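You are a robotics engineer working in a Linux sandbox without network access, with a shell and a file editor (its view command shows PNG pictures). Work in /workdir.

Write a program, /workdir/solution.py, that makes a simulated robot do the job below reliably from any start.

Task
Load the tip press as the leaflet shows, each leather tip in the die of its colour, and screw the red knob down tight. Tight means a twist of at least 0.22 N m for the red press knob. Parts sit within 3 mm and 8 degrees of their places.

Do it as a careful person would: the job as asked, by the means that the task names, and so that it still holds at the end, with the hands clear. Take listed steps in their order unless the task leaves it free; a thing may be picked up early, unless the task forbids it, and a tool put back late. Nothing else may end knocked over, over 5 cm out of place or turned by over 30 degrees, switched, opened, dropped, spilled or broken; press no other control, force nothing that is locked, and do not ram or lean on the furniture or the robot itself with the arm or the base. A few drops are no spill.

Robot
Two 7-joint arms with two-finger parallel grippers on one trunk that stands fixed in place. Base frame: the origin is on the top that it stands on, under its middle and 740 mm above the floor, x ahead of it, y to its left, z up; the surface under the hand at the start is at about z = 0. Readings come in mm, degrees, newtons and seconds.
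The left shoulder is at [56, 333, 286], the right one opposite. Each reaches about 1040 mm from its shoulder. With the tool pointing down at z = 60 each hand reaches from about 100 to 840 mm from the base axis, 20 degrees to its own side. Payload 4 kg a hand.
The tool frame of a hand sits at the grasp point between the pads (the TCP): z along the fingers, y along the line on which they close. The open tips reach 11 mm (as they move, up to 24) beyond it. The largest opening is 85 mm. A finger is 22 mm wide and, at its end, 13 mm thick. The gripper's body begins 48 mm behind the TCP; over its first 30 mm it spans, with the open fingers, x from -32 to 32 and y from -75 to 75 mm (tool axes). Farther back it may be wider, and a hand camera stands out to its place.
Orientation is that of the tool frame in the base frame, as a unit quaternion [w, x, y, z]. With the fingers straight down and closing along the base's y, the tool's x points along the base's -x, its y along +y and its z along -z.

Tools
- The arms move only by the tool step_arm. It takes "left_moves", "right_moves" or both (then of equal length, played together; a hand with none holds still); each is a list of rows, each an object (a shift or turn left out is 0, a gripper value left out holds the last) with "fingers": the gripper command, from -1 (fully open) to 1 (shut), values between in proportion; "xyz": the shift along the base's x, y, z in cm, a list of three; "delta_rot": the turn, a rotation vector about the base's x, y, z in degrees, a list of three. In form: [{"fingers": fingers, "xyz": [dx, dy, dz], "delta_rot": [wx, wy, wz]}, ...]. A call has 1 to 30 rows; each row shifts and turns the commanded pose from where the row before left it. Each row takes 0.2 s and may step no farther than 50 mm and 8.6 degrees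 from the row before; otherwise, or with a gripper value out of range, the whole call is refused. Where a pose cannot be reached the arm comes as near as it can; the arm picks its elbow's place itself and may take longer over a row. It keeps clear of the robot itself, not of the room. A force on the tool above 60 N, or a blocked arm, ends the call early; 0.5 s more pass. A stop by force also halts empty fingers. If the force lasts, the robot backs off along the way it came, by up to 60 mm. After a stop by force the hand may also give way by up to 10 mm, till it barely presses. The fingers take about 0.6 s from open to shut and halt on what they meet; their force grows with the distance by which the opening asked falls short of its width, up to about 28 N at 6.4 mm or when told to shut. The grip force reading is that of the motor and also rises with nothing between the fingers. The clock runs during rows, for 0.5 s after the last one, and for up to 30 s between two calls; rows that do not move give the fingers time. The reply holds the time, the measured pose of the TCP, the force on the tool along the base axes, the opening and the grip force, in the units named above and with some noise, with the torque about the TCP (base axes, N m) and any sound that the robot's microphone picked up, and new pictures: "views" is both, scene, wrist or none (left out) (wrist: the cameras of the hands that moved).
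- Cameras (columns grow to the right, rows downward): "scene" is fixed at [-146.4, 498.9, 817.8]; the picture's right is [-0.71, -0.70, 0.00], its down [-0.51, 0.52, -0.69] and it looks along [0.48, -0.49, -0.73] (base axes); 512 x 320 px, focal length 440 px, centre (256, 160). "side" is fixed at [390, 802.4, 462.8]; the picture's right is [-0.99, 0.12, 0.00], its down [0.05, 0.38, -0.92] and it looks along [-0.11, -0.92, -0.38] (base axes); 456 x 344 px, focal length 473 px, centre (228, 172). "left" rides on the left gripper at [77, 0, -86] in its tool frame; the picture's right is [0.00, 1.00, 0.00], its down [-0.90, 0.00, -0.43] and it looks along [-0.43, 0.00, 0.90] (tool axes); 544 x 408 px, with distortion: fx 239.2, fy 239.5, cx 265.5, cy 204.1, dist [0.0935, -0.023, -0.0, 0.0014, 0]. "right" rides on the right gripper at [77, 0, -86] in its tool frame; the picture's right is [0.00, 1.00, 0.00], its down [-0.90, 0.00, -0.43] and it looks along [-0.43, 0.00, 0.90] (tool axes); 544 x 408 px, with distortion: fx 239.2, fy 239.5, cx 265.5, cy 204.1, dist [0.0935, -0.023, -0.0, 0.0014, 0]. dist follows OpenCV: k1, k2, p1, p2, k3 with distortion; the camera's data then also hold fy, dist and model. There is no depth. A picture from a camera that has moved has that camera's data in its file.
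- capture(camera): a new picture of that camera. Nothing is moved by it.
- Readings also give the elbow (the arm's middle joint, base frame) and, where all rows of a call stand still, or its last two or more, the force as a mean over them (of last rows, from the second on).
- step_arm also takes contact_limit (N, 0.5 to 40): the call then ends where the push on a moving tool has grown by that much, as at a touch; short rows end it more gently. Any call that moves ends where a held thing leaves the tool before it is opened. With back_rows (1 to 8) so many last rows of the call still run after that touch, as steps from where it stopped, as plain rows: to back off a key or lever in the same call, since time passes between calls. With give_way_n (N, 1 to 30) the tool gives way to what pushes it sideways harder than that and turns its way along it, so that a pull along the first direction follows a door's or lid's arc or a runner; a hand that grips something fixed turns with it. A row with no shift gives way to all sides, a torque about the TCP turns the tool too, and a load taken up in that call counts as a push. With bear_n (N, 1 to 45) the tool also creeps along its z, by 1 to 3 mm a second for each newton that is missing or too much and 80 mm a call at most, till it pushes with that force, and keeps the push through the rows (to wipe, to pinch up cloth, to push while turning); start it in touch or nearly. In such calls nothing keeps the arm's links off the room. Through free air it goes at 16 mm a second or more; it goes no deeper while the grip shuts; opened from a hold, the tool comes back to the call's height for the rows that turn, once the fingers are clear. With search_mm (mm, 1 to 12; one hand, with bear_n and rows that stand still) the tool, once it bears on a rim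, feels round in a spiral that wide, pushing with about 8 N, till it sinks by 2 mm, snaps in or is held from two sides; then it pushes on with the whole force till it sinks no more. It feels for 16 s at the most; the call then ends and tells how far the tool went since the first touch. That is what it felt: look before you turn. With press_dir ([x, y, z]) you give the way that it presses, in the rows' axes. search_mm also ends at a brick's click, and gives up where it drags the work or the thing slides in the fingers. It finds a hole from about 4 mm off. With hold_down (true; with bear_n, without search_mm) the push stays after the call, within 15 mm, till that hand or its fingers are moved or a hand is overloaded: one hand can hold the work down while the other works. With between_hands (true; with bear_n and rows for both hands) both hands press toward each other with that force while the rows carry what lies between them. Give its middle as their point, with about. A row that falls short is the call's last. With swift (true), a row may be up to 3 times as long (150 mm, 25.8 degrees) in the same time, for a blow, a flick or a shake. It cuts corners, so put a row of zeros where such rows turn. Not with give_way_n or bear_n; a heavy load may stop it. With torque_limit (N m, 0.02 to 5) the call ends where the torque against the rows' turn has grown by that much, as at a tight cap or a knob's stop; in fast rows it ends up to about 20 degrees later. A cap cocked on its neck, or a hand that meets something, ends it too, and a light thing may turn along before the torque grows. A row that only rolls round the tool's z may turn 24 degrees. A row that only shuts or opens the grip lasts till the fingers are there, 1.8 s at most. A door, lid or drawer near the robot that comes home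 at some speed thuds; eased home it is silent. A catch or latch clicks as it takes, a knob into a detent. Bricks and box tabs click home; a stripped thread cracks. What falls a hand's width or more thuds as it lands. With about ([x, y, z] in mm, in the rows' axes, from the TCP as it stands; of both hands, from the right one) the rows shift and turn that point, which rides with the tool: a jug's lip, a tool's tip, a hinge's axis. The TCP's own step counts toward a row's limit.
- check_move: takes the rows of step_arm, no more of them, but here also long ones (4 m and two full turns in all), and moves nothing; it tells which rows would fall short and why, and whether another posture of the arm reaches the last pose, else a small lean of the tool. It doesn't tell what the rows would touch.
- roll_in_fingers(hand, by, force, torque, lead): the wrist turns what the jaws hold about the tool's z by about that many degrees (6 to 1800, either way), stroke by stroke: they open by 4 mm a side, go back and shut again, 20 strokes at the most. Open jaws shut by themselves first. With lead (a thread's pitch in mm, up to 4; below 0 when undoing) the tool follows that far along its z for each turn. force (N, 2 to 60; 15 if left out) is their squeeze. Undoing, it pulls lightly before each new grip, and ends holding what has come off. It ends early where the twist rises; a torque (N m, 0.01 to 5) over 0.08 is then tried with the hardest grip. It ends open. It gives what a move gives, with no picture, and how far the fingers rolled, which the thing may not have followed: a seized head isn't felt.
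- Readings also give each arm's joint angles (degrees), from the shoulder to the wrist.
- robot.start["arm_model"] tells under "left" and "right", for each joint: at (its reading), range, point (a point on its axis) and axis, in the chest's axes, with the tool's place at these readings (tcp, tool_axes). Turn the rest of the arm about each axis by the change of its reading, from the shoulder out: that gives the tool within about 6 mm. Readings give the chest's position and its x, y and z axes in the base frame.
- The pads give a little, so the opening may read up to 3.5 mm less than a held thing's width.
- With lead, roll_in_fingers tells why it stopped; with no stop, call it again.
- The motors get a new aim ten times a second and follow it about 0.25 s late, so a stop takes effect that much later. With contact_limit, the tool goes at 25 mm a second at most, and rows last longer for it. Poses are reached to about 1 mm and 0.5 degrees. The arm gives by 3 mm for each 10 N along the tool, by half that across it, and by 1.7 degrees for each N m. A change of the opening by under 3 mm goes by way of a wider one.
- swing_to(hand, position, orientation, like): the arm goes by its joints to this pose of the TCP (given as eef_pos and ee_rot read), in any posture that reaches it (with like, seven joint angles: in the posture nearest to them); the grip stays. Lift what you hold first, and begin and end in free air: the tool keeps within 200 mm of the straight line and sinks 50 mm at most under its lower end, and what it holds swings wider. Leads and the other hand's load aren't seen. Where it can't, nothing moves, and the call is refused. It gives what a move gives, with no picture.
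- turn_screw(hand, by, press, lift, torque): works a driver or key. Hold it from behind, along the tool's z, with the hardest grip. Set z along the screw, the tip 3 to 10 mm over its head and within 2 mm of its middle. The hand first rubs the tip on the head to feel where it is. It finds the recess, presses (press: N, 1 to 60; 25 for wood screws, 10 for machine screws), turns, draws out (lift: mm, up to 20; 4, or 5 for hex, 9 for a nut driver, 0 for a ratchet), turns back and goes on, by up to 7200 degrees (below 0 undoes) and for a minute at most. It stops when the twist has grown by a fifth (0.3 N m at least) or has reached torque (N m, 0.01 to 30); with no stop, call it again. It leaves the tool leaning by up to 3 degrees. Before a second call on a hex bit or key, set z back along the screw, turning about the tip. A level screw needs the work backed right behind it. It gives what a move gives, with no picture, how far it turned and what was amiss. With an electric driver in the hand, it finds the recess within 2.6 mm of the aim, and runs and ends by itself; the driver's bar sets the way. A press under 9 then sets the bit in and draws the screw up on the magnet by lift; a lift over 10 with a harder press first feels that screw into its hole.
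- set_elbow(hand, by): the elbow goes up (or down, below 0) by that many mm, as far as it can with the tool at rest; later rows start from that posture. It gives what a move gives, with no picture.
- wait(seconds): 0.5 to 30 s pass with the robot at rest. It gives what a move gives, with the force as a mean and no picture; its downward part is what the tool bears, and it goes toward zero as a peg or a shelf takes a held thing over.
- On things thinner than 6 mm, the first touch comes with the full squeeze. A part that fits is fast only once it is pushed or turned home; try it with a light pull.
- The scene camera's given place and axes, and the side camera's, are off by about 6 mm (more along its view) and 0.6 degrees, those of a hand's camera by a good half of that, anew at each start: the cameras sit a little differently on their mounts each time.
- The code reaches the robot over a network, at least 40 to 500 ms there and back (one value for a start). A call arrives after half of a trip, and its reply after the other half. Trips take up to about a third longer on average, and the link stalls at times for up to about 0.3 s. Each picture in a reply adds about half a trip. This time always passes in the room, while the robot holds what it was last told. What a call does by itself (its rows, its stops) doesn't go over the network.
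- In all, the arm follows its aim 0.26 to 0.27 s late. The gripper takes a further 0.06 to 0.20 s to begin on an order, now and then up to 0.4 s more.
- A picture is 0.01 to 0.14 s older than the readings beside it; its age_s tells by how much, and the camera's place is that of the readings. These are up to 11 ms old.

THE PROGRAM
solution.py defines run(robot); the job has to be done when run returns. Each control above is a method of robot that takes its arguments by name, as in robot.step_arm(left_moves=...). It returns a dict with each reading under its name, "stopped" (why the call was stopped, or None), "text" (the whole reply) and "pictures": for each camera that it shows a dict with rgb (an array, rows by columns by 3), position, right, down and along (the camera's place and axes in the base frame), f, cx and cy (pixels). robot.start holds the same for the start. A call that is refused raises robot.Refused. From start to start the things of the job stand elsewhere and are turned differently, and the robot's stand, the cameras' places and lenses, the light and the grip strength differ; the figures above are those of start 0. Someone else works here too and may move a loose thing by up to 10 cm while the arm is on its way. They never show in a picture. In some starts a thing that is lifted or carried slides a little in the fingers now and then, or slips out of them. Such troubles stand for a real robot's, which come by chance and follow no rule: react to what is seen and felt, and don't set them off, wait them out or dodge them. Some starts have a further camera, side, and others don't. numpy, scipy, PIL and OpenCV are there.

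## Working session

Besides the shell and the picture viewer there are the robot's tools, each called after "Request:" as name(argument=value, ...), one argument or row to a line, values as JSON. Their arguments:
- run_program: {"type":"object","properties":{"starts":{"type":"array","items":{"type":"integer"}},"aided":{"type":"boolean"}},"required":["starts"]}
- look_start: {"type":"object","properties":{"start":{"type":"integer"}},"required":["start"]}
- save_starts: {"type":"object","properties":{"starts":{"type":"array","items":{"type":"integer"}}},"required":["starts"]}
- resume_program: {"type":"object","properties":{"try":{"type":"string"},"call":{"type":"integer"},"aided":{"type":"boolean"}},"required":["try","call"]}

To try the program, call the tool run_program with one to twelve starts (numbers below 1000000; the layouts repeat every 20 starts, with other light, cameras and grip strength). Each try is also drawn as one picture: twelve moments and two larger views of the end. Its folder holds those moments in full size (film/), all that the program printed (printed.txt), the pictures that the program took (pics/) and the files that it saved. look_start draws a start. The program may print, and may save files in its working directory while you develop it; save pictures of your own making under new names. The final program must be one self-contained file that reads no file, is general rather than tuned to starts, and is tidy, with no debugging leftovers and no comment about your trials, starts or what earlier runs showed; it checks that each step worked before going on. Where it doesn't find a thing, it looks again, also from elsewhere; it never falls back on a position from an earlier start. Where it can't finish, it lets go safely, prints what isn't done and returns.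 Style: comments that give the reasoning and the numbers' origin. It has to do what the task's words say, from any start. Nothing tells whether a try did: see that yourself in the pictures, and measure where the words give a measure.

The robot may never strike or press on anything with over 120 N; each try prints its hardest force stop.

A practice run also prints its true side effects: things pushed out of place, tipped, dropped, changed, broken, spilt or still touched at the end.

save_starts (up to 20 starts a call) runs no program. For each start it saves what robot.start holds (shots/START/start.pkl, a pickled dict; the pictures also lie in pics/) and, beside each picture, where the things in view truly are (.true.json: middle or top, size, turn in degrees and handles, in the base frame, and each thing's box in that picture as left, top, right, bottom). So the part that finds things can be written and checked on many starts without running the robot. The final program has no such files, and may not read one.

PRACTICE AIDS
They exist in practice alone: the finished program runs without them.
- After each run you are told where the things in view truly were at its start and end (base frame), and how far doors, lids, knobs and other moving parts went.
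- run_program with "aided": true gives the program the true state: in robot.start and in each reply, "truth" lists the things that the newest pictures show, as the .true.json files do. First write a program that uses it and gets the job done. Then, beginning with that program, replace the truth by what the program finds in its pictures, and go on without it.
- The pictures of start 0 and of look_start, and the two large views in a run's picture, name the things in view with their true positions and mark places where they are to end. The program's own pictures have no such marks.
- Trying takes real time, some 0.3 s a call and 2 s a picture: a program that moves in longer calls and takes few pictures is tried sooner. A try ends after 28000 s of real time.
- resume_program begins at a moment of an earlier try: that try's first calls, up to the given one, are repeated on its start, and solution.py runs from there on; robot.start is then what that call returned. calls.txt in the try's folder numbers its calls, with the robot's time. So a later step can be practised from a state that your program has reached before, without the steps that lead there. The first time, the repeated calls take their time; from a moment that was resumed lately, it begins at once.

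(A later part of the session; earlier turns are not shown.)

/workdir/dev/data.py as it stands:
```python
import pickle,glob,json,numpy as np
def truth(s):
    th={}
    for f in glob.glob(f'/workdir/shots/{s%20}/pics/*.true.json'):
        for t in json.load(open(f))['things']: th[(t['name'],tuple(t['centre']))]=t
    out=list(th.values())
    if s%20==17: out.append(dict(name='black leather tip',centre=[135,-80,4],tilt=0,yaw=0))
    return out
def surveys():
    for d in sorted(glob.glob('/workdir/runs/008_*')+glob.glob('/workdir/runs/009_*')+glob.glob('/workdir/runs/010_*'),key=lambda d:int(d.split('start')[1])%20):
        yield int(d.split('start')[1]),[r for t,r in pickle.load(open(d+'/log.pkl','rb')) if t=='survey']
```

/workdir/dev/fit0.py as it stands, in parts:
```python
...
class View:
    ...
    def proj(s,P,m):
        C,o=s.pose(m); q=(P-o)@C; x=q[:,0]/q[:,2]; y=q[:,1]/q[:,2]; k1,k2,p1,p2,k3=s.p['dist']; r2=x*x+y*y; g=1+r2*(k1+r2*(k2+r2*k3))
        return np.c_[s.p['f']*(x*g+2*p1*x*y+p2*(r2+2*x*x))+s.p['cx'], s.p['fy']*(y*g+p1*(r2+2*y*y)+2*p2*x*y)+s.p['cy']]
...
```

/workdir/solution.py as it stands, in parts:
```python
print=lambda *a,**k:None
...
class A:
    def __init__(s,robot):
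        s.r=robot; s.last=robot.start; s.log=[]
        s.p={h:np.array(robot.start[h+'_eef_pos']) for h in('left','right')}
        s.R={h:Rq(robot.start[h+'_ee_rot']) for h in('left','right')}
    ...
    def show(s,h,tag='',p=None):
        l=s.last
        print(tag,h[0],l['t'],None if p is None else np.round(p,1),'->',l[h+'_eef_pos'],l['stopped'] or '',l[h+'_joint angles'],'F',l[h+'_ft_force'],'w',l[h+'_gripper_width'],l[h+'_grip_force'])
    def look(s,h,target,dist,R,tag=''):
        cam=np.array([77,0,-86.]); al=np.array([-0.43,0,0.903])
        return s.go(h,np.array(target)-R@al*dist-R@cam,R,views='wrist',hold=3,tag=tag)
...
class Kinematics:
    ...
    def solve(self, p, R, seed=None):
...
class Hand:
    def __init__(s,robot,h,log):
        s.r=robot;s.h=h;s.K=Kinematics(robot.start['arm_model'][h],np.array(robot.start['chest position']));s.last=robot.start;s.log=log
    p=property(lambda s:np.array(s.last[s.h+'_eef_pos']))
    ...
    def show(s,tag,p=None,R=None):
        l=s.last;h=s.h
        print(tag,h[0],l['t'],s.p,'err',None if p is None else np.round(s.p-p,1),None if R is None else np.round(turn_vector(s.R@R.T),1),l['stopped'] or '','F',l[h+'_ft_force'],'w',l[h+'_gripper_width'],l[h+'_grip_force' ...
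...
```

View /workdir/pics/a.png

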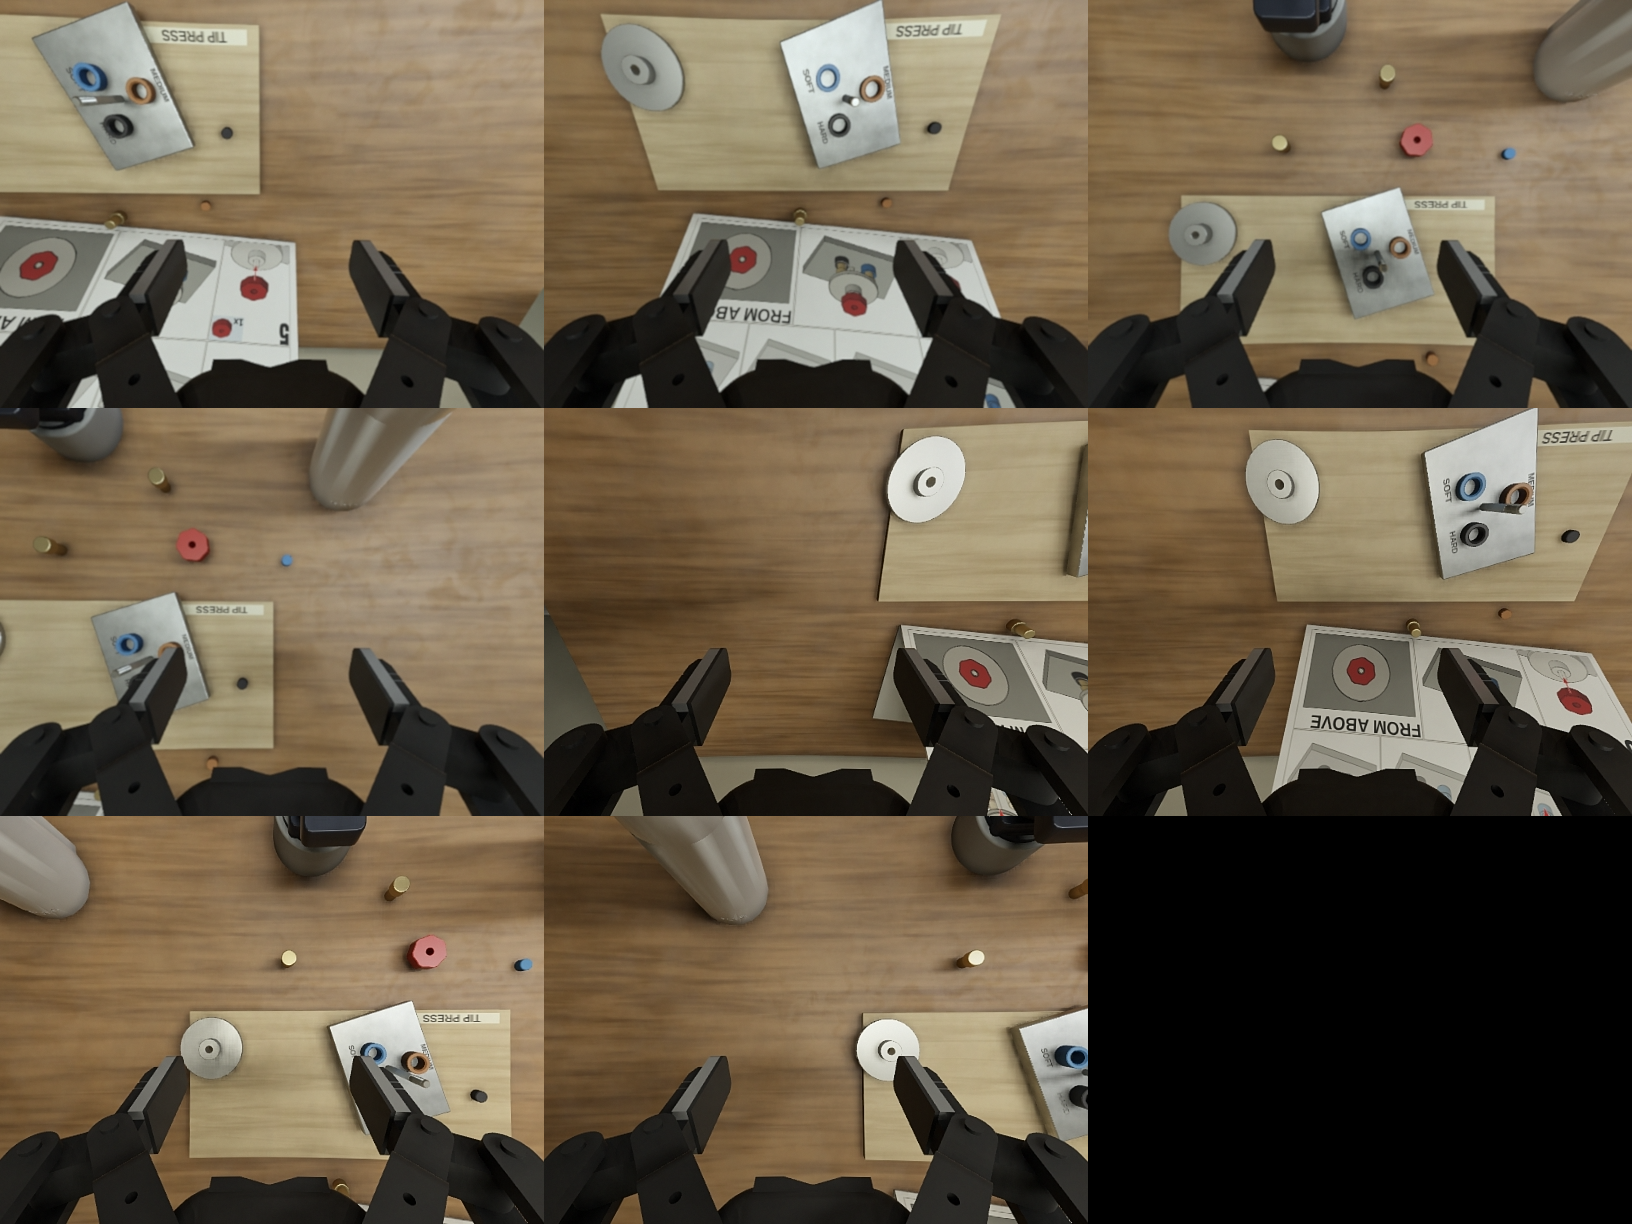

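```bash
cd /workdir; python3 - <<'E'
import sys; sys.path.insert(0,'dev')
from fit0 import *
L=pickle.load(open('runs/003_start0/log.pkl','rb'))
print([t for t,r in L])
out=[]
m=np.array([-1,0,0,-.1,0,0])
for tag,P,c in (('tip',[385,-78,13],24),('knob',[245,-203,20],48),('plunger',[313,223,14],32),('plate',[338,-271,15],96)):
    row=[]
    for t,r in L:
        if t==tag:
            v=View(r['pictures']['right']); u=v.proj(np.array([P],float),m)[0]
            row.append(cv2.resize(cv2.getRectSubPix(v.rgb,(2*c,2*c),tuple(u.tolist())),(288,288),interpolation=cv2.INTER_CUBIC))
    row=(row+[0*row[0]]*4)[:4]; out.append(np.hstack(row))
cv2.imwrite('pics/a.png',np.vstack(out)[...,::-1])
T=[r['pictures'][k]['rgb'] for t,r in L if t in('trunk','hand') for k in r['pictures']]
print(len(T))
T=(T+[0*T[0]]*6)[:6]
cv2.imwrite('pics/b.png',np.vstack([np.hstack(T[:3]),np.hstack(T[3:6])])[...,::-1])
E
```

```text
['base', 'base', 'base', 'base', 'base', 'base', 'base', 'base', 'base', 'base', 'knob', 'knob', 'knob', 'plate', 'plate', 'plate', 'plunger', 'plunger', 'plunger', 'tip', 'tip', 'tip', 'trunk', 'trunk', 'trunk', 'hand', 'hand', 'hand', 'hand', 'hand']
8
```

View /workdir/pics/a.png

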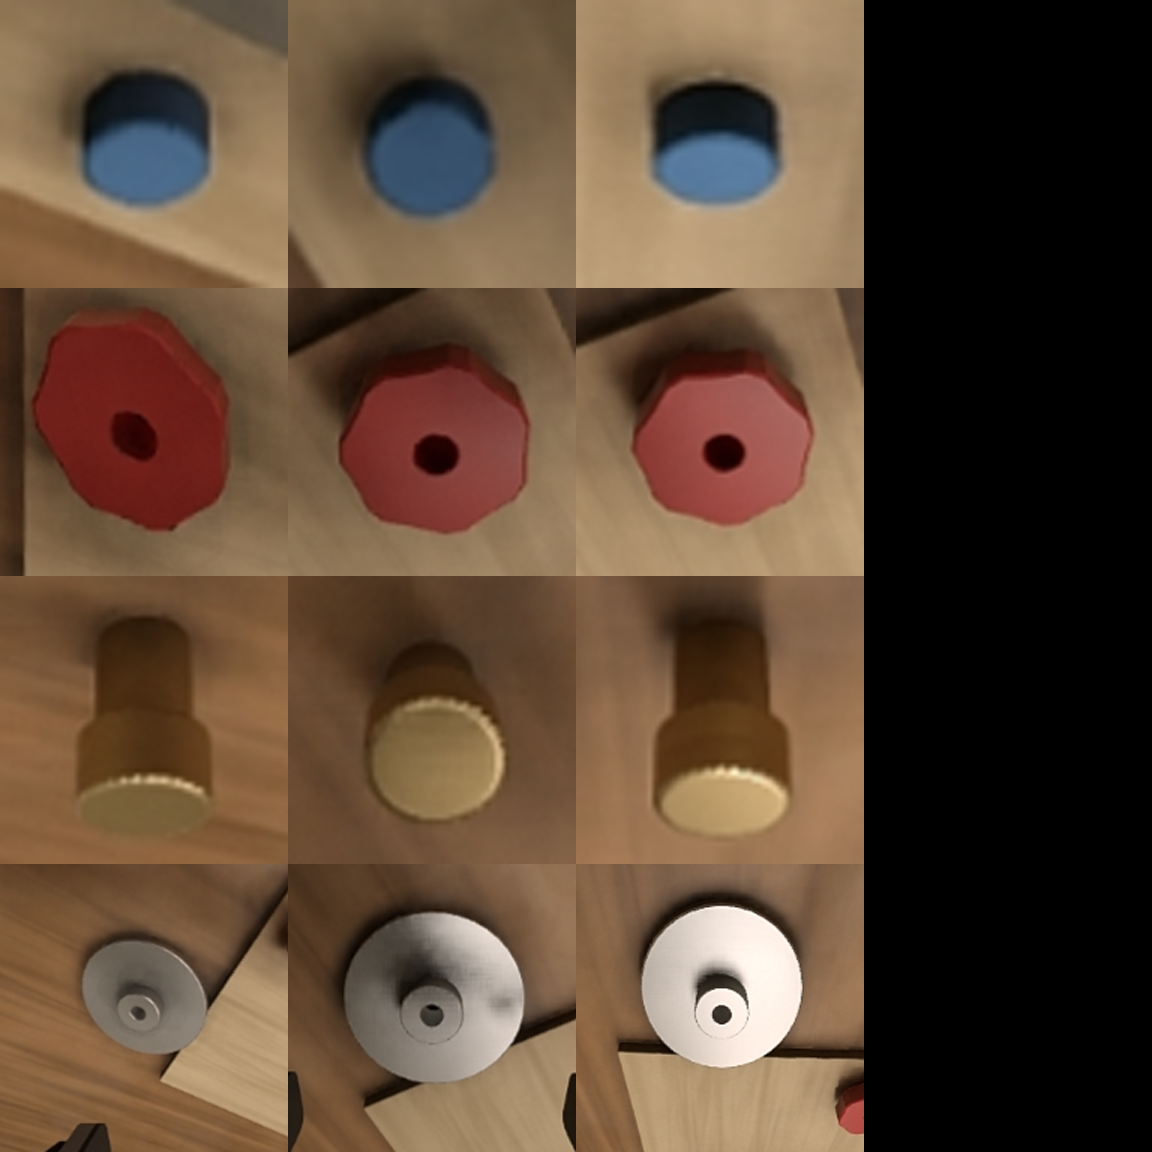

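View /workdir/pics/b.png

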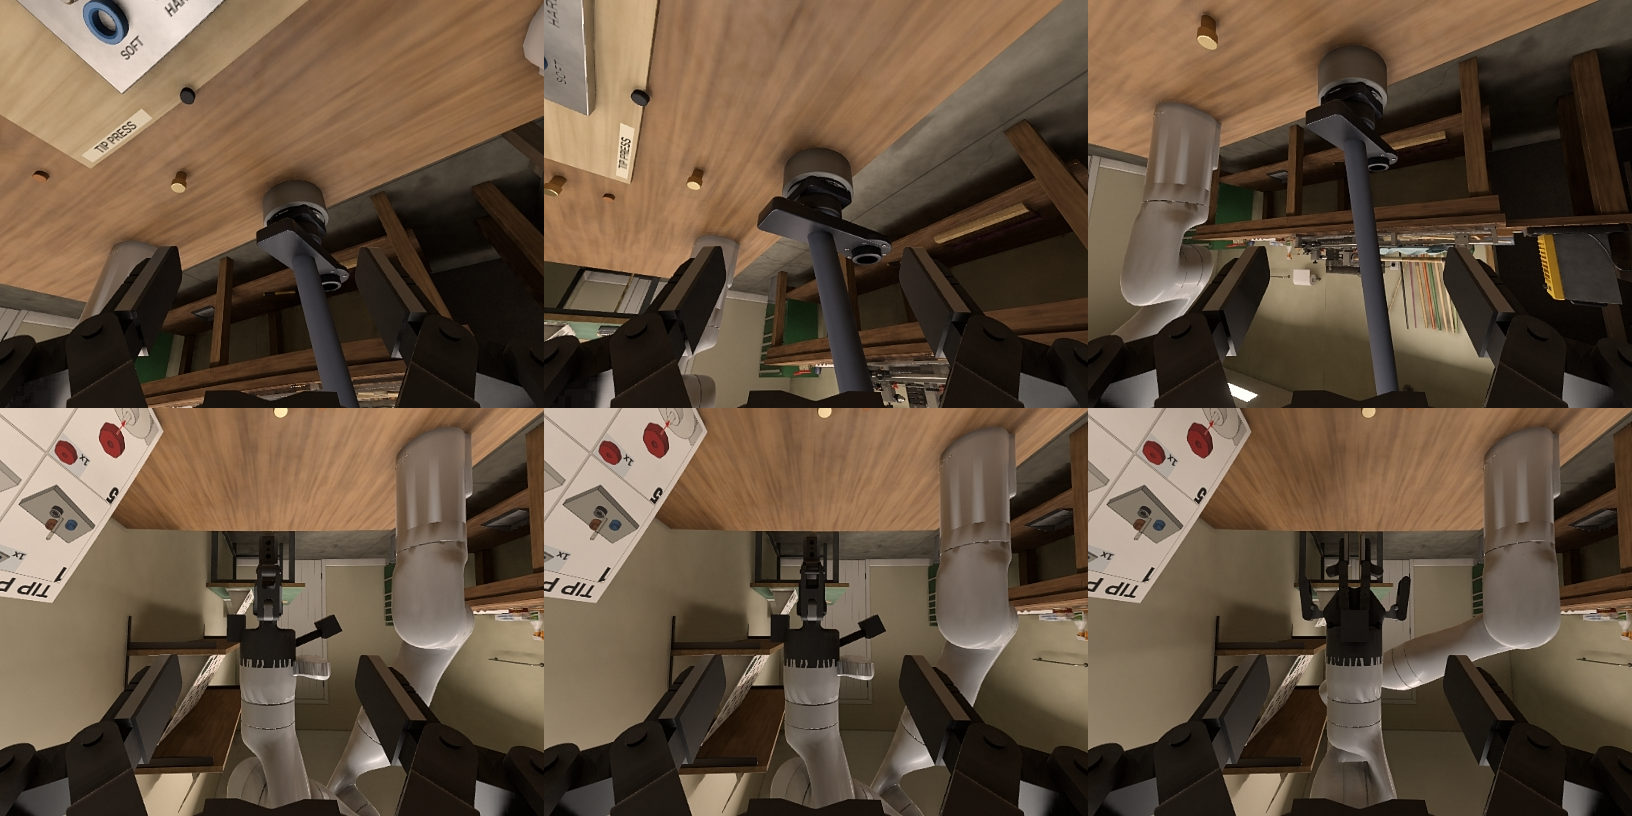

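```bash
mkdir -p /workdir/src; cd /workdir; cat > src/00_head.py <<'E'
"""Load the tip press and screw its knob down.

The leaflet's order is: each tip into the die of its colour, a plunger shank down on each tip, the
plate hub up over the stud, the knob on top. Everything is found with the two hand cameras, by
fitting the edges of known shapes to their pictures. Each part is looked at closely before it is
taken, measured again in the fingers, and looked at once more where it was put.

Lengths are in mm, angles in degrees, in the robot's base frame unless said otherwise.
"""
import itertools

import cv2
import numpy as np
from scipy.spatial.transform import Rotation

X, Y, UP = np.eye(3)


class Setback(Exception):
    """A step did not go as planned; it may work after a fresh look."""


def turn(vector):
    """The rotation matrix of a rotation vector (or of many) in degrees."""
    return Rotation.from_rotvec(np.radians(vector)).as_matrix()


def turn_vector(matrix):
    return np.degrees(Rotation.from_matrix(matrix).as_rotvec())


def length(vectors):
    return np.linalg.norm(vectors, axis=-1)


def unit(vectors):
    return vectors / (length(vectors)[..., None] + 1e-12)


def angle_between(a, b):
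    return np.degrees(np.arctan2(length(np.cross(a, b)), np.sum(a * b, axis=-1)))


def align(a, b):
    """The smallest rotation that takes direction a to direction b."""
    return turn(unit(np.cross(a, b)) * angle_between(a, b))


def heading(degrees):
    a = np.radians(degrees)
    return np.stack([np.cos(a), np.sin(a), np.zeros_like(a)], axis=-1)


E
cat > src/10_shapes.py <<'E'
# ---------------------------------------------------------------------------------------------
# Shapes. The sizes were measured from close pictures; z is up from a thing's underside.
# ---------------------------------------------------------------------------------------------

class Tube:
    """A round piece along z, with a bore if inner > 0 and with eight lobes if dent > 0."""

    def __init__(self, outer, low, high, inner=0.0, at=(0.0, 0.0), dent=0.0):
        self.outer, self.inner, self.low, self.high, self.dent = outer, inner, low, high, dent
        self.at = np.array([at[0], at[1], 0.0])

    def ring(self, radius, dent, spacing):
        a = np.linspace(0, 360, max(12, int(2 * np.pi * radius / spacing)), endpoint=False)
        return self.at + heading(a) * (radius - dent * np.sin(np.radians(4 * a)) ** 2)[:, None]

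    def edges(self, spacing):
        """Points on the rims and the steps from each point to the next."""
        found = []
        for radius, dent in [(self.outer, self.dent)] + [(self.inner, 0)] * (self.inner > 0):
            ring = self.ring(radius, dent, spacing)
            steps = (np.roll(ring, -1, 0) - np.roll(ring, 1, 0)) / 2
            found += [(ring + z * UP, steps) for z in (self.low, self.high)]
        return found

    def outline(self, eye, spacing):
        """The two straight lines along which the wall turns out of sight."""
        if self.dent:
            return []
        to = (eye - self.at)[:2]
        facing = np.degrees(np.arctan2(to[1], to[0]))
        half = np.degrees(np.arccos(min(1.0, self.outer / (length(to) + 1e-9))))
        feet = self.at + self.outer * heading(np.array([facing - half, facing + half]))
        return [line(foot + self.low * UP, foot + self.high * UP, spacing) for foot in feet]

    def hides(self, points, rays, margin):
        rise = np.where(np.abs(rays[:, 2]) < 1e-9, 1e-9, rays[:, 2])
        a, b = (self.low - margin - points[:, 2]) / rise, (self.high + margin - points[:, 2]) / rise
        enter, leave = np.maximum(np.minimum(a, b), 0), np.minimum(np.maximum(a, b), 1)
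        start, way = (points - self.at)[:, :2], rays[:, :2]
        nearest = np.clip(-np.sum(start * way, 1) / (np.sum(way * way, 1) + 1e-9), enter, leave)
        closest, first, last = (length(start + way * t[:, None]) for t in (nearest, enter, leave))
        return ((leave > enter) & (closest < self.outer - self.dent + margin)
                & (np.maximum(first, last) > self.inner - margin - 9 * (self.inner == 0)))

    def distance(self, points):
        out = np.hypot(points[..., 0] - self.at[0], points[..., 1] - self.at[1]) - self.outer
        over = np.maximum(self.low - points[..., 2], points[..., 2] - self.high)
        return np.hypot(np.maximum(out, 0), np.maximum(over, 0)) + np.minimum(np.maximum(out, over), 0)


class Block:
    """A box between two corners."""

    def __init__(self, low, high):
        self.low, self.high = np.array(low, float), np.array(high, float)
        self.corners = np.array(list(itertools.product(*zip(self.low, self.high))))

    def edges(self, spacing):
        return [line(a, b, spacing) for a, b in itertools.combinations(self.corners, 2)
                if np.count_nonzero(a != b) == 1]

    def outline(self, eye, spacing):
        return []

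    def hides(self, points, rays, margin):
        rays = np.where(np.abs(rays) < 1e-9, 1e-9, rays)
        a, b = (self.low - margin - points) / rays, (self.high + margin - points) / rays
        return np.maximum(np.minimum(a, b).max(1), 0) < np.minimum(np.maximum(a, b).min(1), 1)

    def distance(self, points):
        out = np.maximum(self.low - points, points - self.high)
        return length(np.maximum(out, 0)) + np.minimum(out.max(-1), 0)

    def surface(self, spacing):
        counts = np.ceil((self.high - self.low) / spacing).astype(int) + 1
        grid = np.stack(np.meshgrid(*map(np.linspace, self.low, self.high, counts)), -1).reshape(-1, 3)
        return grid[self.distance(grid) > -1e-6]


def line(a, b, spacing):
    n = max(2, int(length(b - a) / spacing))
    return a + np.outer((np.arange(n) + 0.5) / n, b - a), np.tile((b - a) / n, (n, 1))


class Shape:
    """Pieces that move as one, with their edges sampled about every `spacing` mm."""

    def __init__(self, spacing, *pieces):
        self.spacing, self.pieces = spacing, pieces
        self.edges = [edge for piece in pieces for edge in piece.edges(spacing)]
        self.points = np.vstack([points for points, _ in self.edges])
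        self.middle = (self.points.min(0) + self.points.max(0)) / 2
        self.height = self.points[:, 2].max()
        self.radius = length(self.points[:, :2]).max()
        self.size = length(self.points - self.middle).max()


BOARD_TOP = 9.0
BASE_TOP, DIE_TOP, STUD_TOP = 16.0, 29.0, 85.0
DIES = 28.5 * heading(np.array([90.0, 210.0, 330.0]))

TIP = Shape(1.2, Tube(7.0, 0, 8))
PLUNGER = Shape(1.5, Tube(7.0, 0, 17.5), Tube(9.5, 17.5, 28))
PLATE = Shape(2.5, Tube(39.0, 0, 6.7, inner=4.6), Tube(12.8, 6.7, 20, inner=4.6))
KNOB = Shape(1.5, Tube(11.0, 0, 10, inner=4.3), Tube(19.6, 10, 21, inner=4.3, dent=1.8))
BASE = Shape(2.5, Block((-70, -52, 0), (70, 52, BASE_TOP)), Tube(4.0, BASE_TOP, STUD_TOP),
             *(Tube(12.5, BASE_TOP, DIE_TOP, inner=7.5, at=die) for die in DIES))
BOARD = Shape(6.0, Block((-200, -95, 0), (200, 95, BOARD_TOP)))
# The leaflet's printed side is an A3 sheet that leans back from its lower edge.
LEAFLET = Shape(6.0, Block((0, -210, 0), (0.5, 210, 297)))
LEAFLET_LEAN = 27.0
# What the robot itself has standing on the table: the trunk's foot, bracket and pole, and the
# columns of the two arms.
STAND = Shape(20.0, Tube(46, 0, 75), Block((-115, -36, 75), (62, 36, 112)), Tube(16, 112, 900),
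              Tube(50, 0, 340, at=(60, 330)), Tube(50, 0, 340, at=(60, -330)))


class Thing:
    """A shape at a place (of its origin) with its axes as the columns of a matrix."""

    def __init__(self, shape, place, axes=np.eye(3), name=""):
        self.shape, self.name = shape, name
        self.place, self.axes = np.array(place, float), np.array(axes, float)
        self.support = self.evidence = self.seen = 0.0

    @classmethod
    def around(cls, shape, middle, axes, name=""):
        return cls(shape, middle - axes @ shape.middle, axes, name)

    def copy(self):
        return Thing(self.shape, self.place, self.axes, self.name)

    @property
    def axis(self):
        return self.axes[:, 2]

    @property
    def middle(self):
        return self.world(self.shape.middle)

    def world(self, points):
        return points @ self.axes.T + self.place

    def local(self, points):
        return (points - self.place) @ self.axes

    def edges(self, eye):
        """Edge points as seen from the eye, hidden ones too, and the steps along the edges."""
        shape = self.shape
        edges = shape.edges + [edge for piece in shape.pieces
                               for edge in piece.outline(self.local(eye), shape.spacing)]
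        return self.world(np.vstack([e[0] for e in edges])), np.vstack([e[1] for e in edges]) @ self.axes.T

    def hides(self, points, eye, margin=-0.25):
        """Which points it covers; the default margin lets its own surface show."""
        hidden = np.zeros(len(points), bool)
        rays = eye - points
        near = length(np.cross(unit(rays), self.middle - eye)) < self.shape.size + 2 * abs(margin)
        if near.any():
            points, rays = self.local(points[near]), rays[near] @ self.axes
            hidden[near] = np.any([piece.hides(points, rays, margin) for piece in self.shape.pieces], 0)
        return hidden

    def distance(self, points):
        points = self.local(points)
        return np.min([piece.distance(points) for piece in self.shape.pieces], 0)


def finger_reach(opening):
    """How far the finger tips reach beyond the TCP: they swing on an arc, from 11 mm when open
    to 24.4 mm when nearly shut."""
    return np.interp(opening, [0, 14, 25, 40, 55, 70, 85], [24.4, 24.3, 23.8, 22.3, 19.8, 16.2, 11.0])


def finger_blocks(opening):
    """The pads and the links behind them, in the tool frame."""
    reach, half = finger_reach(opening), opening / 2
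    sizes = [(11, half, half + 13, reach - 40, reach), (19, half, half + 22, -48, reach - 40),
             (14, half, 75, -48, -26)]
    return [Block((-x, min(side * y0, side * y1), z0), (x, max(side * y0, side * y1), z1))
            for x, y0, y1, z0, z1 in sizes for side in (1, -1)]


E
cat > src/20_view.py <<'E'
# ---------------------------------------------------------------------------------------------
# Pictures, and fitting shapes to them
# ---------------------------------------------------------------------------------------------

class Mount:
    """How a hand camera is meant to sit on its tool, and by how much it really sits off that."""

    def __init__(self, picture, tool_place, tool_axes):
        self.place = (picture["position"] - tool_place) @ tool_axes
        self.axes = tool_axes.T @ camera_axes(picture)
        self.error = np.zeros(6)  # shift and turn, in the camera's own axes


def camera_axes(picture):
    return Rotation.from_matrix(np.c_[picture["right"], picture["down"], picture["along"]]).as_matrix()


def sample(image, pixels):
    """The image's values at pixel positions (an array of any shape, with u and v last)."""
    flat = pixels.reshape(-1, 2).astype(np.float32)
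    padded = np.resize(flat, (len(flat) // 1024 + 1, 1024, 2))
    values = cv2.remap(image, padded, None, cv2.INTER_LINEAR, borderMode=cv2.BORDER_REPLICATE)
    return values.reshape((-1,) + image.shape[2:])[:len(flat)].reshape(pixels.shape[:-1] + image.shape[2:])


class View:
    """One picture of a hand camera."""

    def __init__(self, picture, mount, opening):
        self.picture, self.mount = picture, mount
        self.given_place, self.given_axes = np.array(picture["position"], float), camera_axes(picture)
        self.tool_axes = self.given_axes @ mount.axes.T
        self.tool_place = self.given_place - self.tool_axes @ mount.place
        self.focal = np.array([picture["f"], picture.get("fy", picture["f"])])
        self.correct()
        rgb = picture["rgb"].astype(np.float32)
        # For edges: brightness and two colour differences, as shares of the typical brightness.
        # Colour counts more, because shadows and wood grain show mostly in brightness.
        mix = np.float32([[1 / 3, 1 / 3, 1 / 3], [1.2, -1.2, 0], [0.5, 0.5, -1]])
        self.tones = rgb @ mix.T / max(40.0, float(np.median(rgb[:len(rgb) // 2])))
        # For colours: ln G, ln R/G and ln G/B; the last two hardly depend on the light's strength.
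        self.colours = np.log(rgb + 8) @ np.float32([[0, 1, 0], [1, -1, 0], [0, 1, -1]]).T
        self.free = self.gripper_mask(opening)

    def correct(self):
        """Take up what is known by now about the camera's mount."""
        self.eye = self.given_place + self.given_axes @ self.mount.error[:3]
        self.axes = self.given_axes @ turn(self.mount.error[3:])

    def project(self, points):
        local = (points - self.eye) @ self.axes
        depth = np.maximum(local[..., 2], 1.0)
        # The lens formula holds only a little beyond the picture's corners (radius 1.35).
        radius = np.hypot(local[..., 0], local[..., 1]) / depth
        x, y = (local[..., i] / depth / np.maximum(1, radius / 1.7) for i in (0, 1))
        k1, k2, p1, p2, k3 = self.picture.get("dist", np.zeros(5))
        r2 = x * x + y * y
        gain = 1 + r2 * (k1 + r2 * (k2 + r2 * k3))
        bent = np.stack([x * gain + 2 * p1 * x * y + p2 * (r2 + 2 * x * x),
                         y * gain + p1 * (r2 + 2 * y * y) + 2 * p2 * x * y], -1)
        return bent * self.focal + [self.picture["cx"], self.picture["cy"]]

    def gripper_mask(self, opening):
        """1 where the picture shows the room, 0 on its border and on the camera's own gripper."""
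        free = np.zeros(self.tones.shape[:2], np.uint8)
        free[3:-3, 3:-3] = 1
        for block in finger_blocks(opening) + [Block((-32, -75, -78), (36, 75, -46))]:
            pixels = self.project(block.surface(8.0) @ self.tool_axes.T + self.tool_place)
            cv2.fillConvexPoly(free, cv2.convexHull(np.round(pixels).astype(np.int32)), 0)
        return cv2.erode(free, np.ones((3, 3), np.uint8)).astype(np.float32)

    def shows(self, points, things=(), margin=-0.25):
        shown = sample(self.free, self.project(points)) > 0.99
        for thing in things:
            shown[shown] = ~thing.hides(points[shown], self.eye, margin)
        return shown

    def colours_at(self, points):
        return sample(self.colours, self.project(points))


CLEAR_EDGE = 0.10  # a step in tone across 1.5 px; wood grain stays under about 0.04


def match_edges(thing, view, others, reach):
    """Look across each visible edge of the thing, `reach` pixels each way, for the picture's edge.

    Gives the edge points, their normals in the picture, how far along these the picture's edge
    lies, how clear it is (0 to 1) and how many pixels of edge each point stands for."""
    points, steps = thing.edges(view.eye)
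    shown = view.shows(points, [thing, *others])
    points, steps = points[shown], steps[shown]
    pixels = view.project(points)
    along = view.project(points + steps / 2) - view.project(points - steps / 2)
    tangents = unit(along)
    normals = tangents[:, ::-1] * [-1, 1]
    shifts = np.arange(-reach - 1.5, reach + 1.51, 0.25)
    across = pixels[:, None] + normals[:, None] * shifts[:, None]
    profile = sum(sample(view.tones, across + k * tangents[:, None]) for k in (-1, 0, 1)) / 3
    step, shifts = length(profile[:, 6:] - profile[:, :-6]), shifts[3:-3]
    # Beyond a clear step, more contrast counts little: a faint edge close by should win over a
    # strong one farther off.
    best = np.argmax(np.sqrt(step) * np.exp(-0.5 * (shifts / reach) ** 2), 1)
    nearby = np.abs(shifts - shifts[best][:, None]) <= 1.25
    peak = np.max(step * nearby, 1, initial=0)
    weights = np.maximum(step - 0.7 * peak[:, None], 0) * nearby + 1e-9
    offsets = weights @ shifts / weights.sum(1)
    clear = np.clip((peak / CLEAR_EDGE - 0.3) / 0.7, 0, 1)
    return points, normals, offsets, clear, length(along)


def fit(things, views, slacks, reaches=(4, 3, 2, 1.5), others=(), frame=np.eye(3), calibrate=False):
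    """Move the things till their edges lie on the pictures' edges (robust Gauss-Newton steps).

    A slack says how far a thing may plausibly shift and turn along the frame's axes. With
    calibrate, the cameras' mounts are fitted too. Each thing is then rated, see rate()."""
    mounts = list(dict.fromkeys(view.mount for view in views)) if calibrate else []
    # The mounts are said to be off by about 3 mm and 0.35 degrees.
    stiffness = 1 / np.concatenate([*slacks, *[[4, 4, 4, 0.5, 0.5, 0.5]] * len(mounts)]) ** 2
    moved = np.concatenate([np.zeros(6 * len(things)), *(mount.error for mount in mounts)])
    for reach in reaches:
        rows, offsets, weights = [], [], []
        for (i, thing), view in itertools.product(enumerate(things), views):
            rest = [other for other in (*things, *others) if other is not thing]
            points, normals, offset, clear, span = match_edges(thing, view, rest, reach)
            local = (points - view.eye) @ view.axes
            # Pixels along the normal for each mm that a point moves, in the camera's axes.
            slope = np.c_[normals, -np.sum(normals * local[:, :2], 1) / local[:, 2]] * view.focal[0] / local[:, 2:]
            pull = slope @ view.axes.T
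            row = np.zeros((len(points), len(moved)))
            row[:, 6 * i:6 * i + 6] = np.c_[pull @ frame, np.radians(np.cross(points - thing.middle, pull)) @ frame]
            if calibrate:
                j = 6 * (len(things) + mounts.index(view.mount))
                row[:, j:j + 6] = -np.c_[slope, np.radians(np.cross(local, slope))]
            rows.append(row)
            offsets.append(offset)
            weights.append(clear * np.minimum(span / 2, 1))
        rows, offsets, weights = np.vstack(rows), np.concatenate(offsets), np.concatenate(weights)
        step = np.zeros(len(moved))
        for _ in range(4):
            weighted = rows.T * weights / (1 + ((offsets - rows @ step) / (reach / 3)) ** 2)
            step = np.linalg.solve(weighted @ rows + np.diag(stiffness), weighted @ offsets - stiffness * moved)
        moved += step
        for thing, change in zip(things, step.reshape(-1, 6)):
            middle = thing.middle + frame @ change[:3]
            thing.axes = turn(frame @ change[3:]) @ thing.axes
            thing.place = middle - thing.axes @ thing.shape.middle
        for mount, change in zip(mounts, step.reshape(-1, 6)[len(things):]):
            mount.error += change
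        for view in views if calibrate else ():
            view.correct()
    for thing in things:
        rate(thing, views, [other for other in (*things, *others) if other is not thing])


def rate(thing, views, others):
    """Set seen (pixels of the thing's edges in view), support (the share of them that the pictures
    bear out) and evidence (pixels borne out, less the third that clutter would give as well)."""
    hits = seen = 0.0
    for view in views:
        _, _, offsets, clear, span = match_edges(thing, view, others, 1.5)
        hits += np.sum(span * clear * np.exp(-0.5 * (offsets / 0.8) ** 2))
        seen += np.sum(span)
    thing.seen, thing.support, thing.evidence = seen, hits / max(seen, 20), hits - seen / 3


E
cat > build.sh <<'E'
#!/bin/bash
# dev: concatenate src into solution.py (+ optional dev tail)
cd /workdir; cat src/*.py "$@" > solution.py; cat src/*.py > dev/sol.py
E
chmod +x build.sh; cat src/*.py > dev/sol.py
cat > dev/viz.py <<'E'
from sol import *
import pickle
def Rq(q): return Rotation.from_quat([q[1],q[2],q[3],q[0]]).as_matrix()
def mkviews(replies,mounts=None):
    mounts={} if mounts is None else mounts; V=[]
    for r in replies:
        for h,p in r['pictures'].items():
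            if h not in('left','right'): continue
            if h not in mounts: mounts[h]=Mount(p,np.array(r[h+'_eef_pos']),Rq(r[h+'_ee_rot']))
            V.append(View(p,mounts[h],r[h+'_gripper_width']))
    return V
def tile(ims,cols):
    ims=list(ims)
    while len(ims)%cols: ims.append(0*ims[0])
    return np.vstack([np.hstack(ims[i:i+cols]) for i in range(0,len(ims),cols)])
def draw(v,things,at=None,half=None,size=272,others=(),mask=False):
    rgb=v.picture['rgb'].copy()
    if mask: rgb[v.free==0,2]=np.minimum(255,rgb[v.free==0,2].astype(int)+70)
    if at is None: c0=np.zeros(2); sc=1; im=rgb
    else:
        c=v.project(np.array(at,float)); h=max(4,int(half*v.focal[0]/length(at-v.eye))); c=np.clip(np.round(c),-50,600); c0=c-h; sc=size/(2*h)
        im=cv2.resize(cv2.getRectSubPix(rgb,(2*h,2*h),tuple((c-.5).tolist())),(size,size),interpolation=cv2.INTER_CUBIC)
    for t in things:
        P,_=t.edges(v.eye); P=P[v.shows(P,list(things)+list(others))]
        for u in v.project(P): cv2.circle(im,tuple(np.round((u-c0+.5)*sc-.5).astype(int).tolist()),1 if sc>3 else 0,(0,255,0),-1)
    return im
def save(ims,cols,f='/workdir/pics/a.png'): cv2.imwrite(f,tile(ims,cols)[...,::-1])
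E
cat > dev/t1.py <<'E'
from viz import *
import time
L=pickle.load(open('/workdir/runs/003_start0/log.pkl','rb'))
M={}
W=lambda n:mkviews([r for t,r in L if t==n],M)
V=W('base')[:9]
b=Thing(BASE,[308,-32,9],turn([0,0,-93]))
t=time.time();fit([b],V,[[9,9,9,3,3,9]],(6,4,3,2,1.5,1.5),calibrate=True);print(time.time()-t,b.place,turn_vector(b.axes),M['right'].error,b.support,M['right'].place,M['right'].axes)
ims=[draw(v,[Thing(STAND,[0,0,0])]) for v in W('trunk')]
L5=pickle.load(open('/workdir/runs/005_start0/log.pkl','rb'))
print([t for t,r in L5][:20])
L6=pickle.load(open('/workdir/runs/006_start0/log.pkl','rb'))
print([t for t,r in L6])
ims+=[draw(V[0],[b],mask=True)]+[draw(v,[b],mask=True) for v in mkviews([r for t,r in L5 if 'hover' in t][:1]+[r for t,r in L6][-4:-3],M)]
save(ims,3)
E
cd dev; python3 t1.py
```

```text
0.21875 [308.50679936 -32.37319651   8.64177955] [ 8.67683932e-02 -1.27188782e-01 -9.26910564e+01] [-0.87629439 -0.21366038  0.74998393 -0.15254931 -0.10469468 -0.06993454] 0.8304184357604268 [ 7.63033980e+01 -7.42541559e-02 -8.69211478e+01] [[-2.46972544e-04 -9.03469135e-01 -4.28653077e-01]
 [ 9.99999960e-01 -1.63443339e-04 -2.31671081e-04]
 [ 1.39247181e-04 -4.28653117e-01  9.03469140e-01]]
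['gripped', 'held', 'hover', 'in', 'after', 'gripped', 'held', 'hover', 'in', 'after', 'gripped', 'held', 'hover', 'in', 'after', 'gripped', 'held', 'hover', 'in', 'after']
['pre', 'gripped', 'held', 'hover', 'in', 'after', 'pre', 'gripped', 'held', 'hover', 'in']
```

View /workdir/pics/a.png

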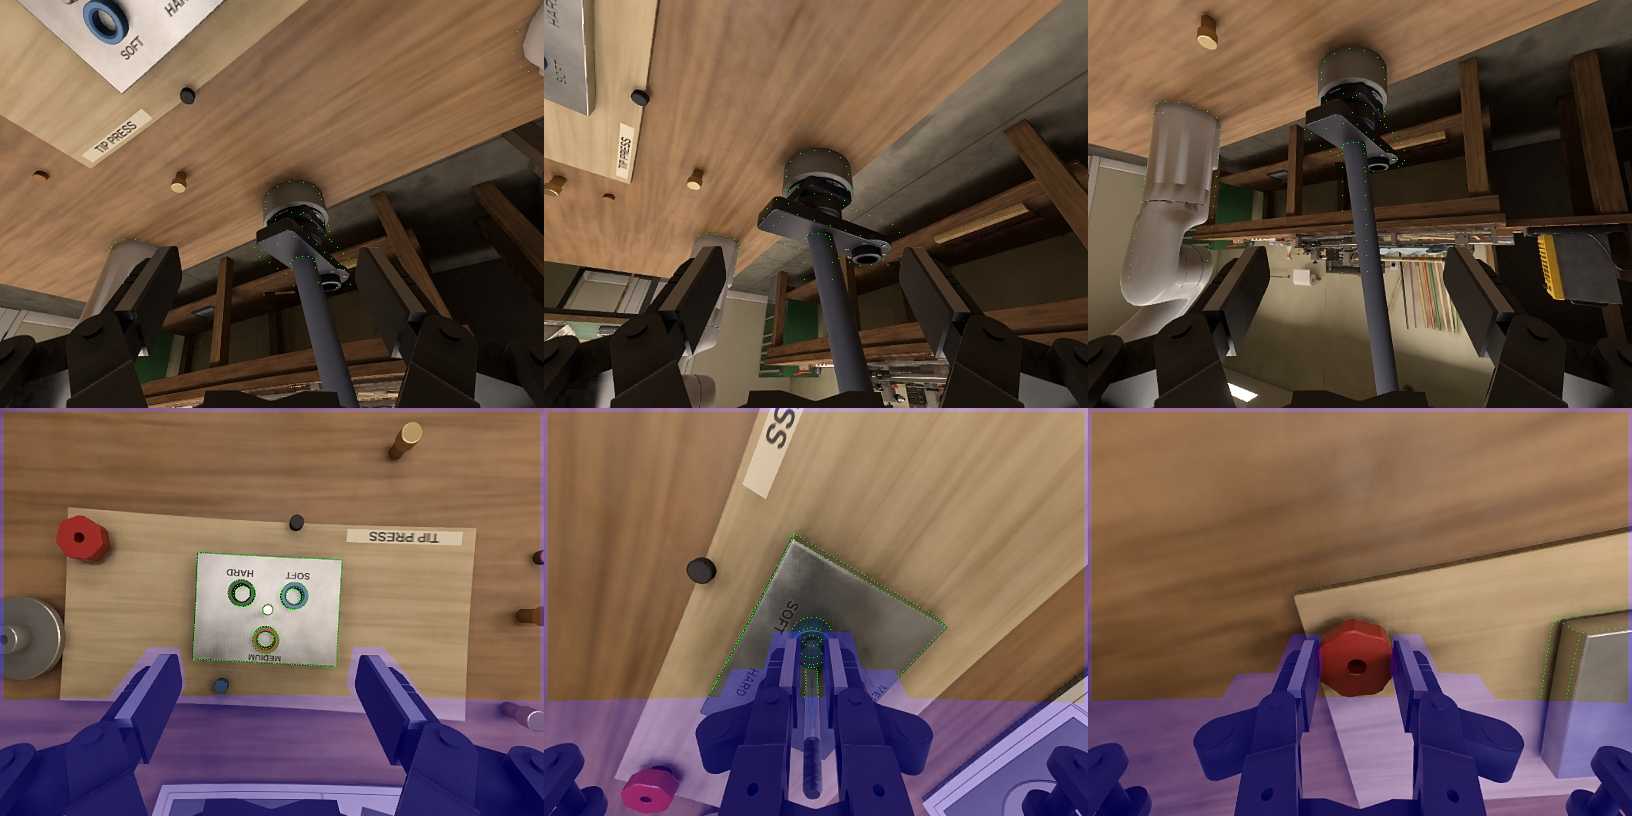

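```bash
cd /workdir/dev; cat > t2.py <<'E'
from viz import *
from data import *
from kin import Kinematics
np.set_printoptions(precision=1,suppress=True,linewidth=200)
for s,R in surveys():
    if s%20>5: break
    o=[]
    for r in R:
        h=list(r['pictures'])[0]; p=r['pictures'][h]; T=Rq(r[h+'_ee_rot'])
        o.append((p['position']-T@np.array([77,0,-86.]))-np.array(r[h+'_eef_pos']))
    print(s,*o)
for s in range(6):
    st=pickle.load(open(f'/workdir/shots/{s}/start.pkl','rb'))
    print(s,*[(st['pictures'][h]['position']-np.array(st[h+'_eef_pos']))@Rq(st[h+'_ee_rot']) for h in('left','right')])
for f in ('003_start0','005_start0'):
  L=pickle.load(open(f'/workdir/runs/{f}/log.pkl','rb'))
  for t,r in L[:16]:
    h=list(r['pictures'])[0]; p=r['pictures'][h]; T=Rq(r[h+'_ee_rot'])
    print(t,h,(p['position']-np.array(r[h+'_eef_pos']))@T,(p['position']-T@np.array([77,0,-86.]))-np.array(r[h+'_eef_pos']),r[h+'_gripper_width'],np.round(r[h+'_joint angles']))
E
python3 t2.py
```

```text
20 [-0.1  0.5  0.4] [-0.   0.8  0.4] [-0.4  0.4  0.1] [-0.5  1.  -0.1] [ 0.1 -0.4  0.6] [-0.1 -0.2  0.6] [-0.1 -0.2  0. ] [-0.2 -0.4  0.5]
21 [-0.5 -0.1  0.4] [-0.7  0.1  0.3] [-0.8 -0.1  0.1] [-0.4 -0.2  0.2] [0.3 0.1 0.1] [ 0.5 -0.3  0.4] [ 0.3 -0.3  0.3] [ 0.4 -0.4  0.1]
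22 [ 0.9  0.2 -0.1] [ 1.2 -0.   0.5] [ 1.   0.1 -0.1] [1.2 0.  0.2] [-0.   0.3  0.6] [0.2 0.5 0.2] [-0.4  0.6  0.3] [-0.2  0.5  0.3]
23 [ 0.9 -0.3  0.2] [0.7 0.2 0.3] [ 0.9 -0.4  0.1] [ 1.1 -0.2  0. ] [0.2 0.3 0.7] [-0.   0.5  0.8] [0.1 0.4 0.3] [0.1 0.4 0.3]
24 [ 1.  -1.  -0.1] [ 1.  -0.6  0.2] [ 1.2 -0.9  0.2] [ 1.2 -0.9  0.2] [-0.   0.4  0.4] [0.4 0.8 0.3] [0.3 0.4 0.2] [0.1 0.4 0.6]
5 [ 0.1 -1.   0.4] [ 0.1 -1.3  0.1] [ 0.4 -1.1 -0. ] [ 0.1 -1.   0. ] [0.5 0.1 0.5] [0.7 0.7 0.4] [0.5 0.5 0.4] [0.4 0.3 0.8]
0 [ 77.4  -0.5 -86.3] [ 76.4   0.  -86.3]
1 [ 76.4   0.9 -85.9] [ 77.4   0.3 -86.5]
2 [ 77.4   0.6 -86.3] [ 76.8  -0.5 -86.6]
3 [ 77.1   0.8 -86.4] [ 76.9  -0.5 -86.5]
4 [ 77.4   0.1 -86.3] [ 76.8  -0.3 -86.4]
5 [ 76.7  -1.1 -86. ] [ 76.2   0.2 -86.4]
base right [ 76.3  -0.1 -86.9] [ 1.  -0.1  0.5] 85.0 [ 28.  38. -12.  89.  -8.  73. 145.]
base right [ 76.4   0.1 -86.6] [0.6 0.1 0.6] 85.0 [ 45.  21. -10. 113.   5.  46. 123.]
base right [ 76.1   0.1 -86.3] [0.7 0.1 0.6] 85.0 [ 88.  19.  10. 130.  41.  34.  66.]
base right [ 76.5   0.2 -86.4] [ 0.4 -0.3  0.5] 85.0 [ 72.  28.  14. 104.   3.  54.  59.]
base right [ 76.6   0.6 -86.3] [ 0.6 -0.5  0.2] 85.0 [ 55.  18.  13. 119. -18.  38.  62.]
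base right [ 76.3  -0.2 -86.4] [ 0.2 -0.4  0.7] 85.0 [ 93.  32.  14. 111.  26.  52.  51.]
base right [ 76.4  -0.4 -86.2] [ 0.6 -0.4  0.2] 85.0 [ 36.  23. -22. 113.  12.  47. 115.]
base right [ 76.8  -0.4 -86.4] [ 0.4 -0.1  0.4] 85.0 [  8.  20. -49. 126.  27.  33. 164.]
base right [ 76.9  -0.7 -86.2] [0.7 0.1 0.2] 85.0 [ 14.  47. -69. 102.  46.  77. 172.]
base right [ 77.1  -0.1 -86.2] [ 0.2 -0.   0.2] 85.0 [  15.   83. -116.  106.   73.  117.  175.]
knob right [ 76.5  -0.2 -86.2] [ 0.4 -0.1  0.4] 85.0 [  -9.   48. -107.  145.   73.   74.   57.]
knob right [ 76.7  -0.2 -86.4] [0.4 0.2 0.4] 85.0 [ -13.   76. -105.  142.   70.   88.  109.]
knob right [ 76.8  -0.4 -86.2] [ 0.5 -0.   0.2] 85.0 [-25.  60. -97. 145.  71.  65. 127.]
plate right [ 76.7  -0.4 -86.4] [ 0.4 -0.3  0.5] 85.0 [ -45.   47. -110.  145.   64.   60.  105.]
plate right [ 76.8  -0.4 -86.7] [ 0.4 -0.   0.7] 85.0 [-36.  69. -92. 132.  73.  77. 146.]
plate right [ 76.8  -0.4 -86.5] [ 0.4 -0.1  0.5] 85.0 [ -39.  110. -150.  131.   64.  118.  175.]
gripped right [ 76.4  -0.1 -86.6] [ 0.6 -0.1  0.6] 13.9 [ 36.  38.  -2. 113.   2.  30. 140.]
held right [ 76.8  -0.3 -86.2] [ 0.2 -0.3  0.2] 13.9 [ 36.  25.  -3. 106.   2.  49. 141.]
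hover right [ 76.5   0.9 -86.8] [ 1.  -0.1  0.8] 13.9 [ 54.  33.   0. 114.  -0.  33.  63.]
in right [ 76.4   0.1 -86.1] [ 0.3 -0.5  0.1] 13.9 [ 54.  33.   0. 114.  -0.  33.  64.]
after right [ 76.8   0.7 -86.6] [0.7 0.2 0.6] 21.4 [ 53.  27.  -0. 111.   0.  42.  63.]
gripped right [ 76.5  -0.1 -86.2] [ 0.5 -0.1  0.2] 14.2 [ 61.  34.  -3. 122.   3.  24. 114.]
held right [ 76.    0.1 -86.1] [1.  0.1 0.1] 14.2 [ 60.  20.  -4. 115.   2.  46. 115.]
hover right [ 77.    0.7 -86.3] [ 0.5 -0.4  0.3] 14.2 [ 49.  30.  -1. 122.   1.  29.   7.]
in right [ 77.    0.9 -86.4] [ 0.8 -0.5  0.5] 14.2 [ 49.  30.  -0. 122.   1.  28.   6.]
after right [ 77.2   0.4 -86.6] [ 0.5 -0.   0.7] 22.5 [ 49.  24.  -1. 119.   1.  38.   6.]
gripped right [ 76.5  -0.3 -86.5] [ 0.5 -0.3  0.5] 13.5 [ 71.  56.   1.  71.  -1.  54. 110.]
held right [ 76.5   0.3 -86.4] [0.5 0.3 0.4] 13.5 [ 71.  47.   1.  64.  -1.  69. 110.]
hover right [ 77.5   0.4 -86.2] [ 0.4 -0.4  0.2] 13.5 [ 47.  33.   0. 112.   0.  35. -50.]
in right [ 77.2  -0.2 -86.3] [0.2 0.2 0.3] 13.5 [ 47.  33.   0. 113.  -0.  33. -50.]
after right [ 77.4   0.2 -86.3] [ 0.4 -0.2  0.3] 21.5 [ 47.  28.   0. 111.  -0.  42. -50.]
gripped right [ 76.2  -0.5 -86.4] [ 0.8 -0.5  0.4] 18.0 [ 64.  56.  -2.  68.   2.  56. 113.]
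```

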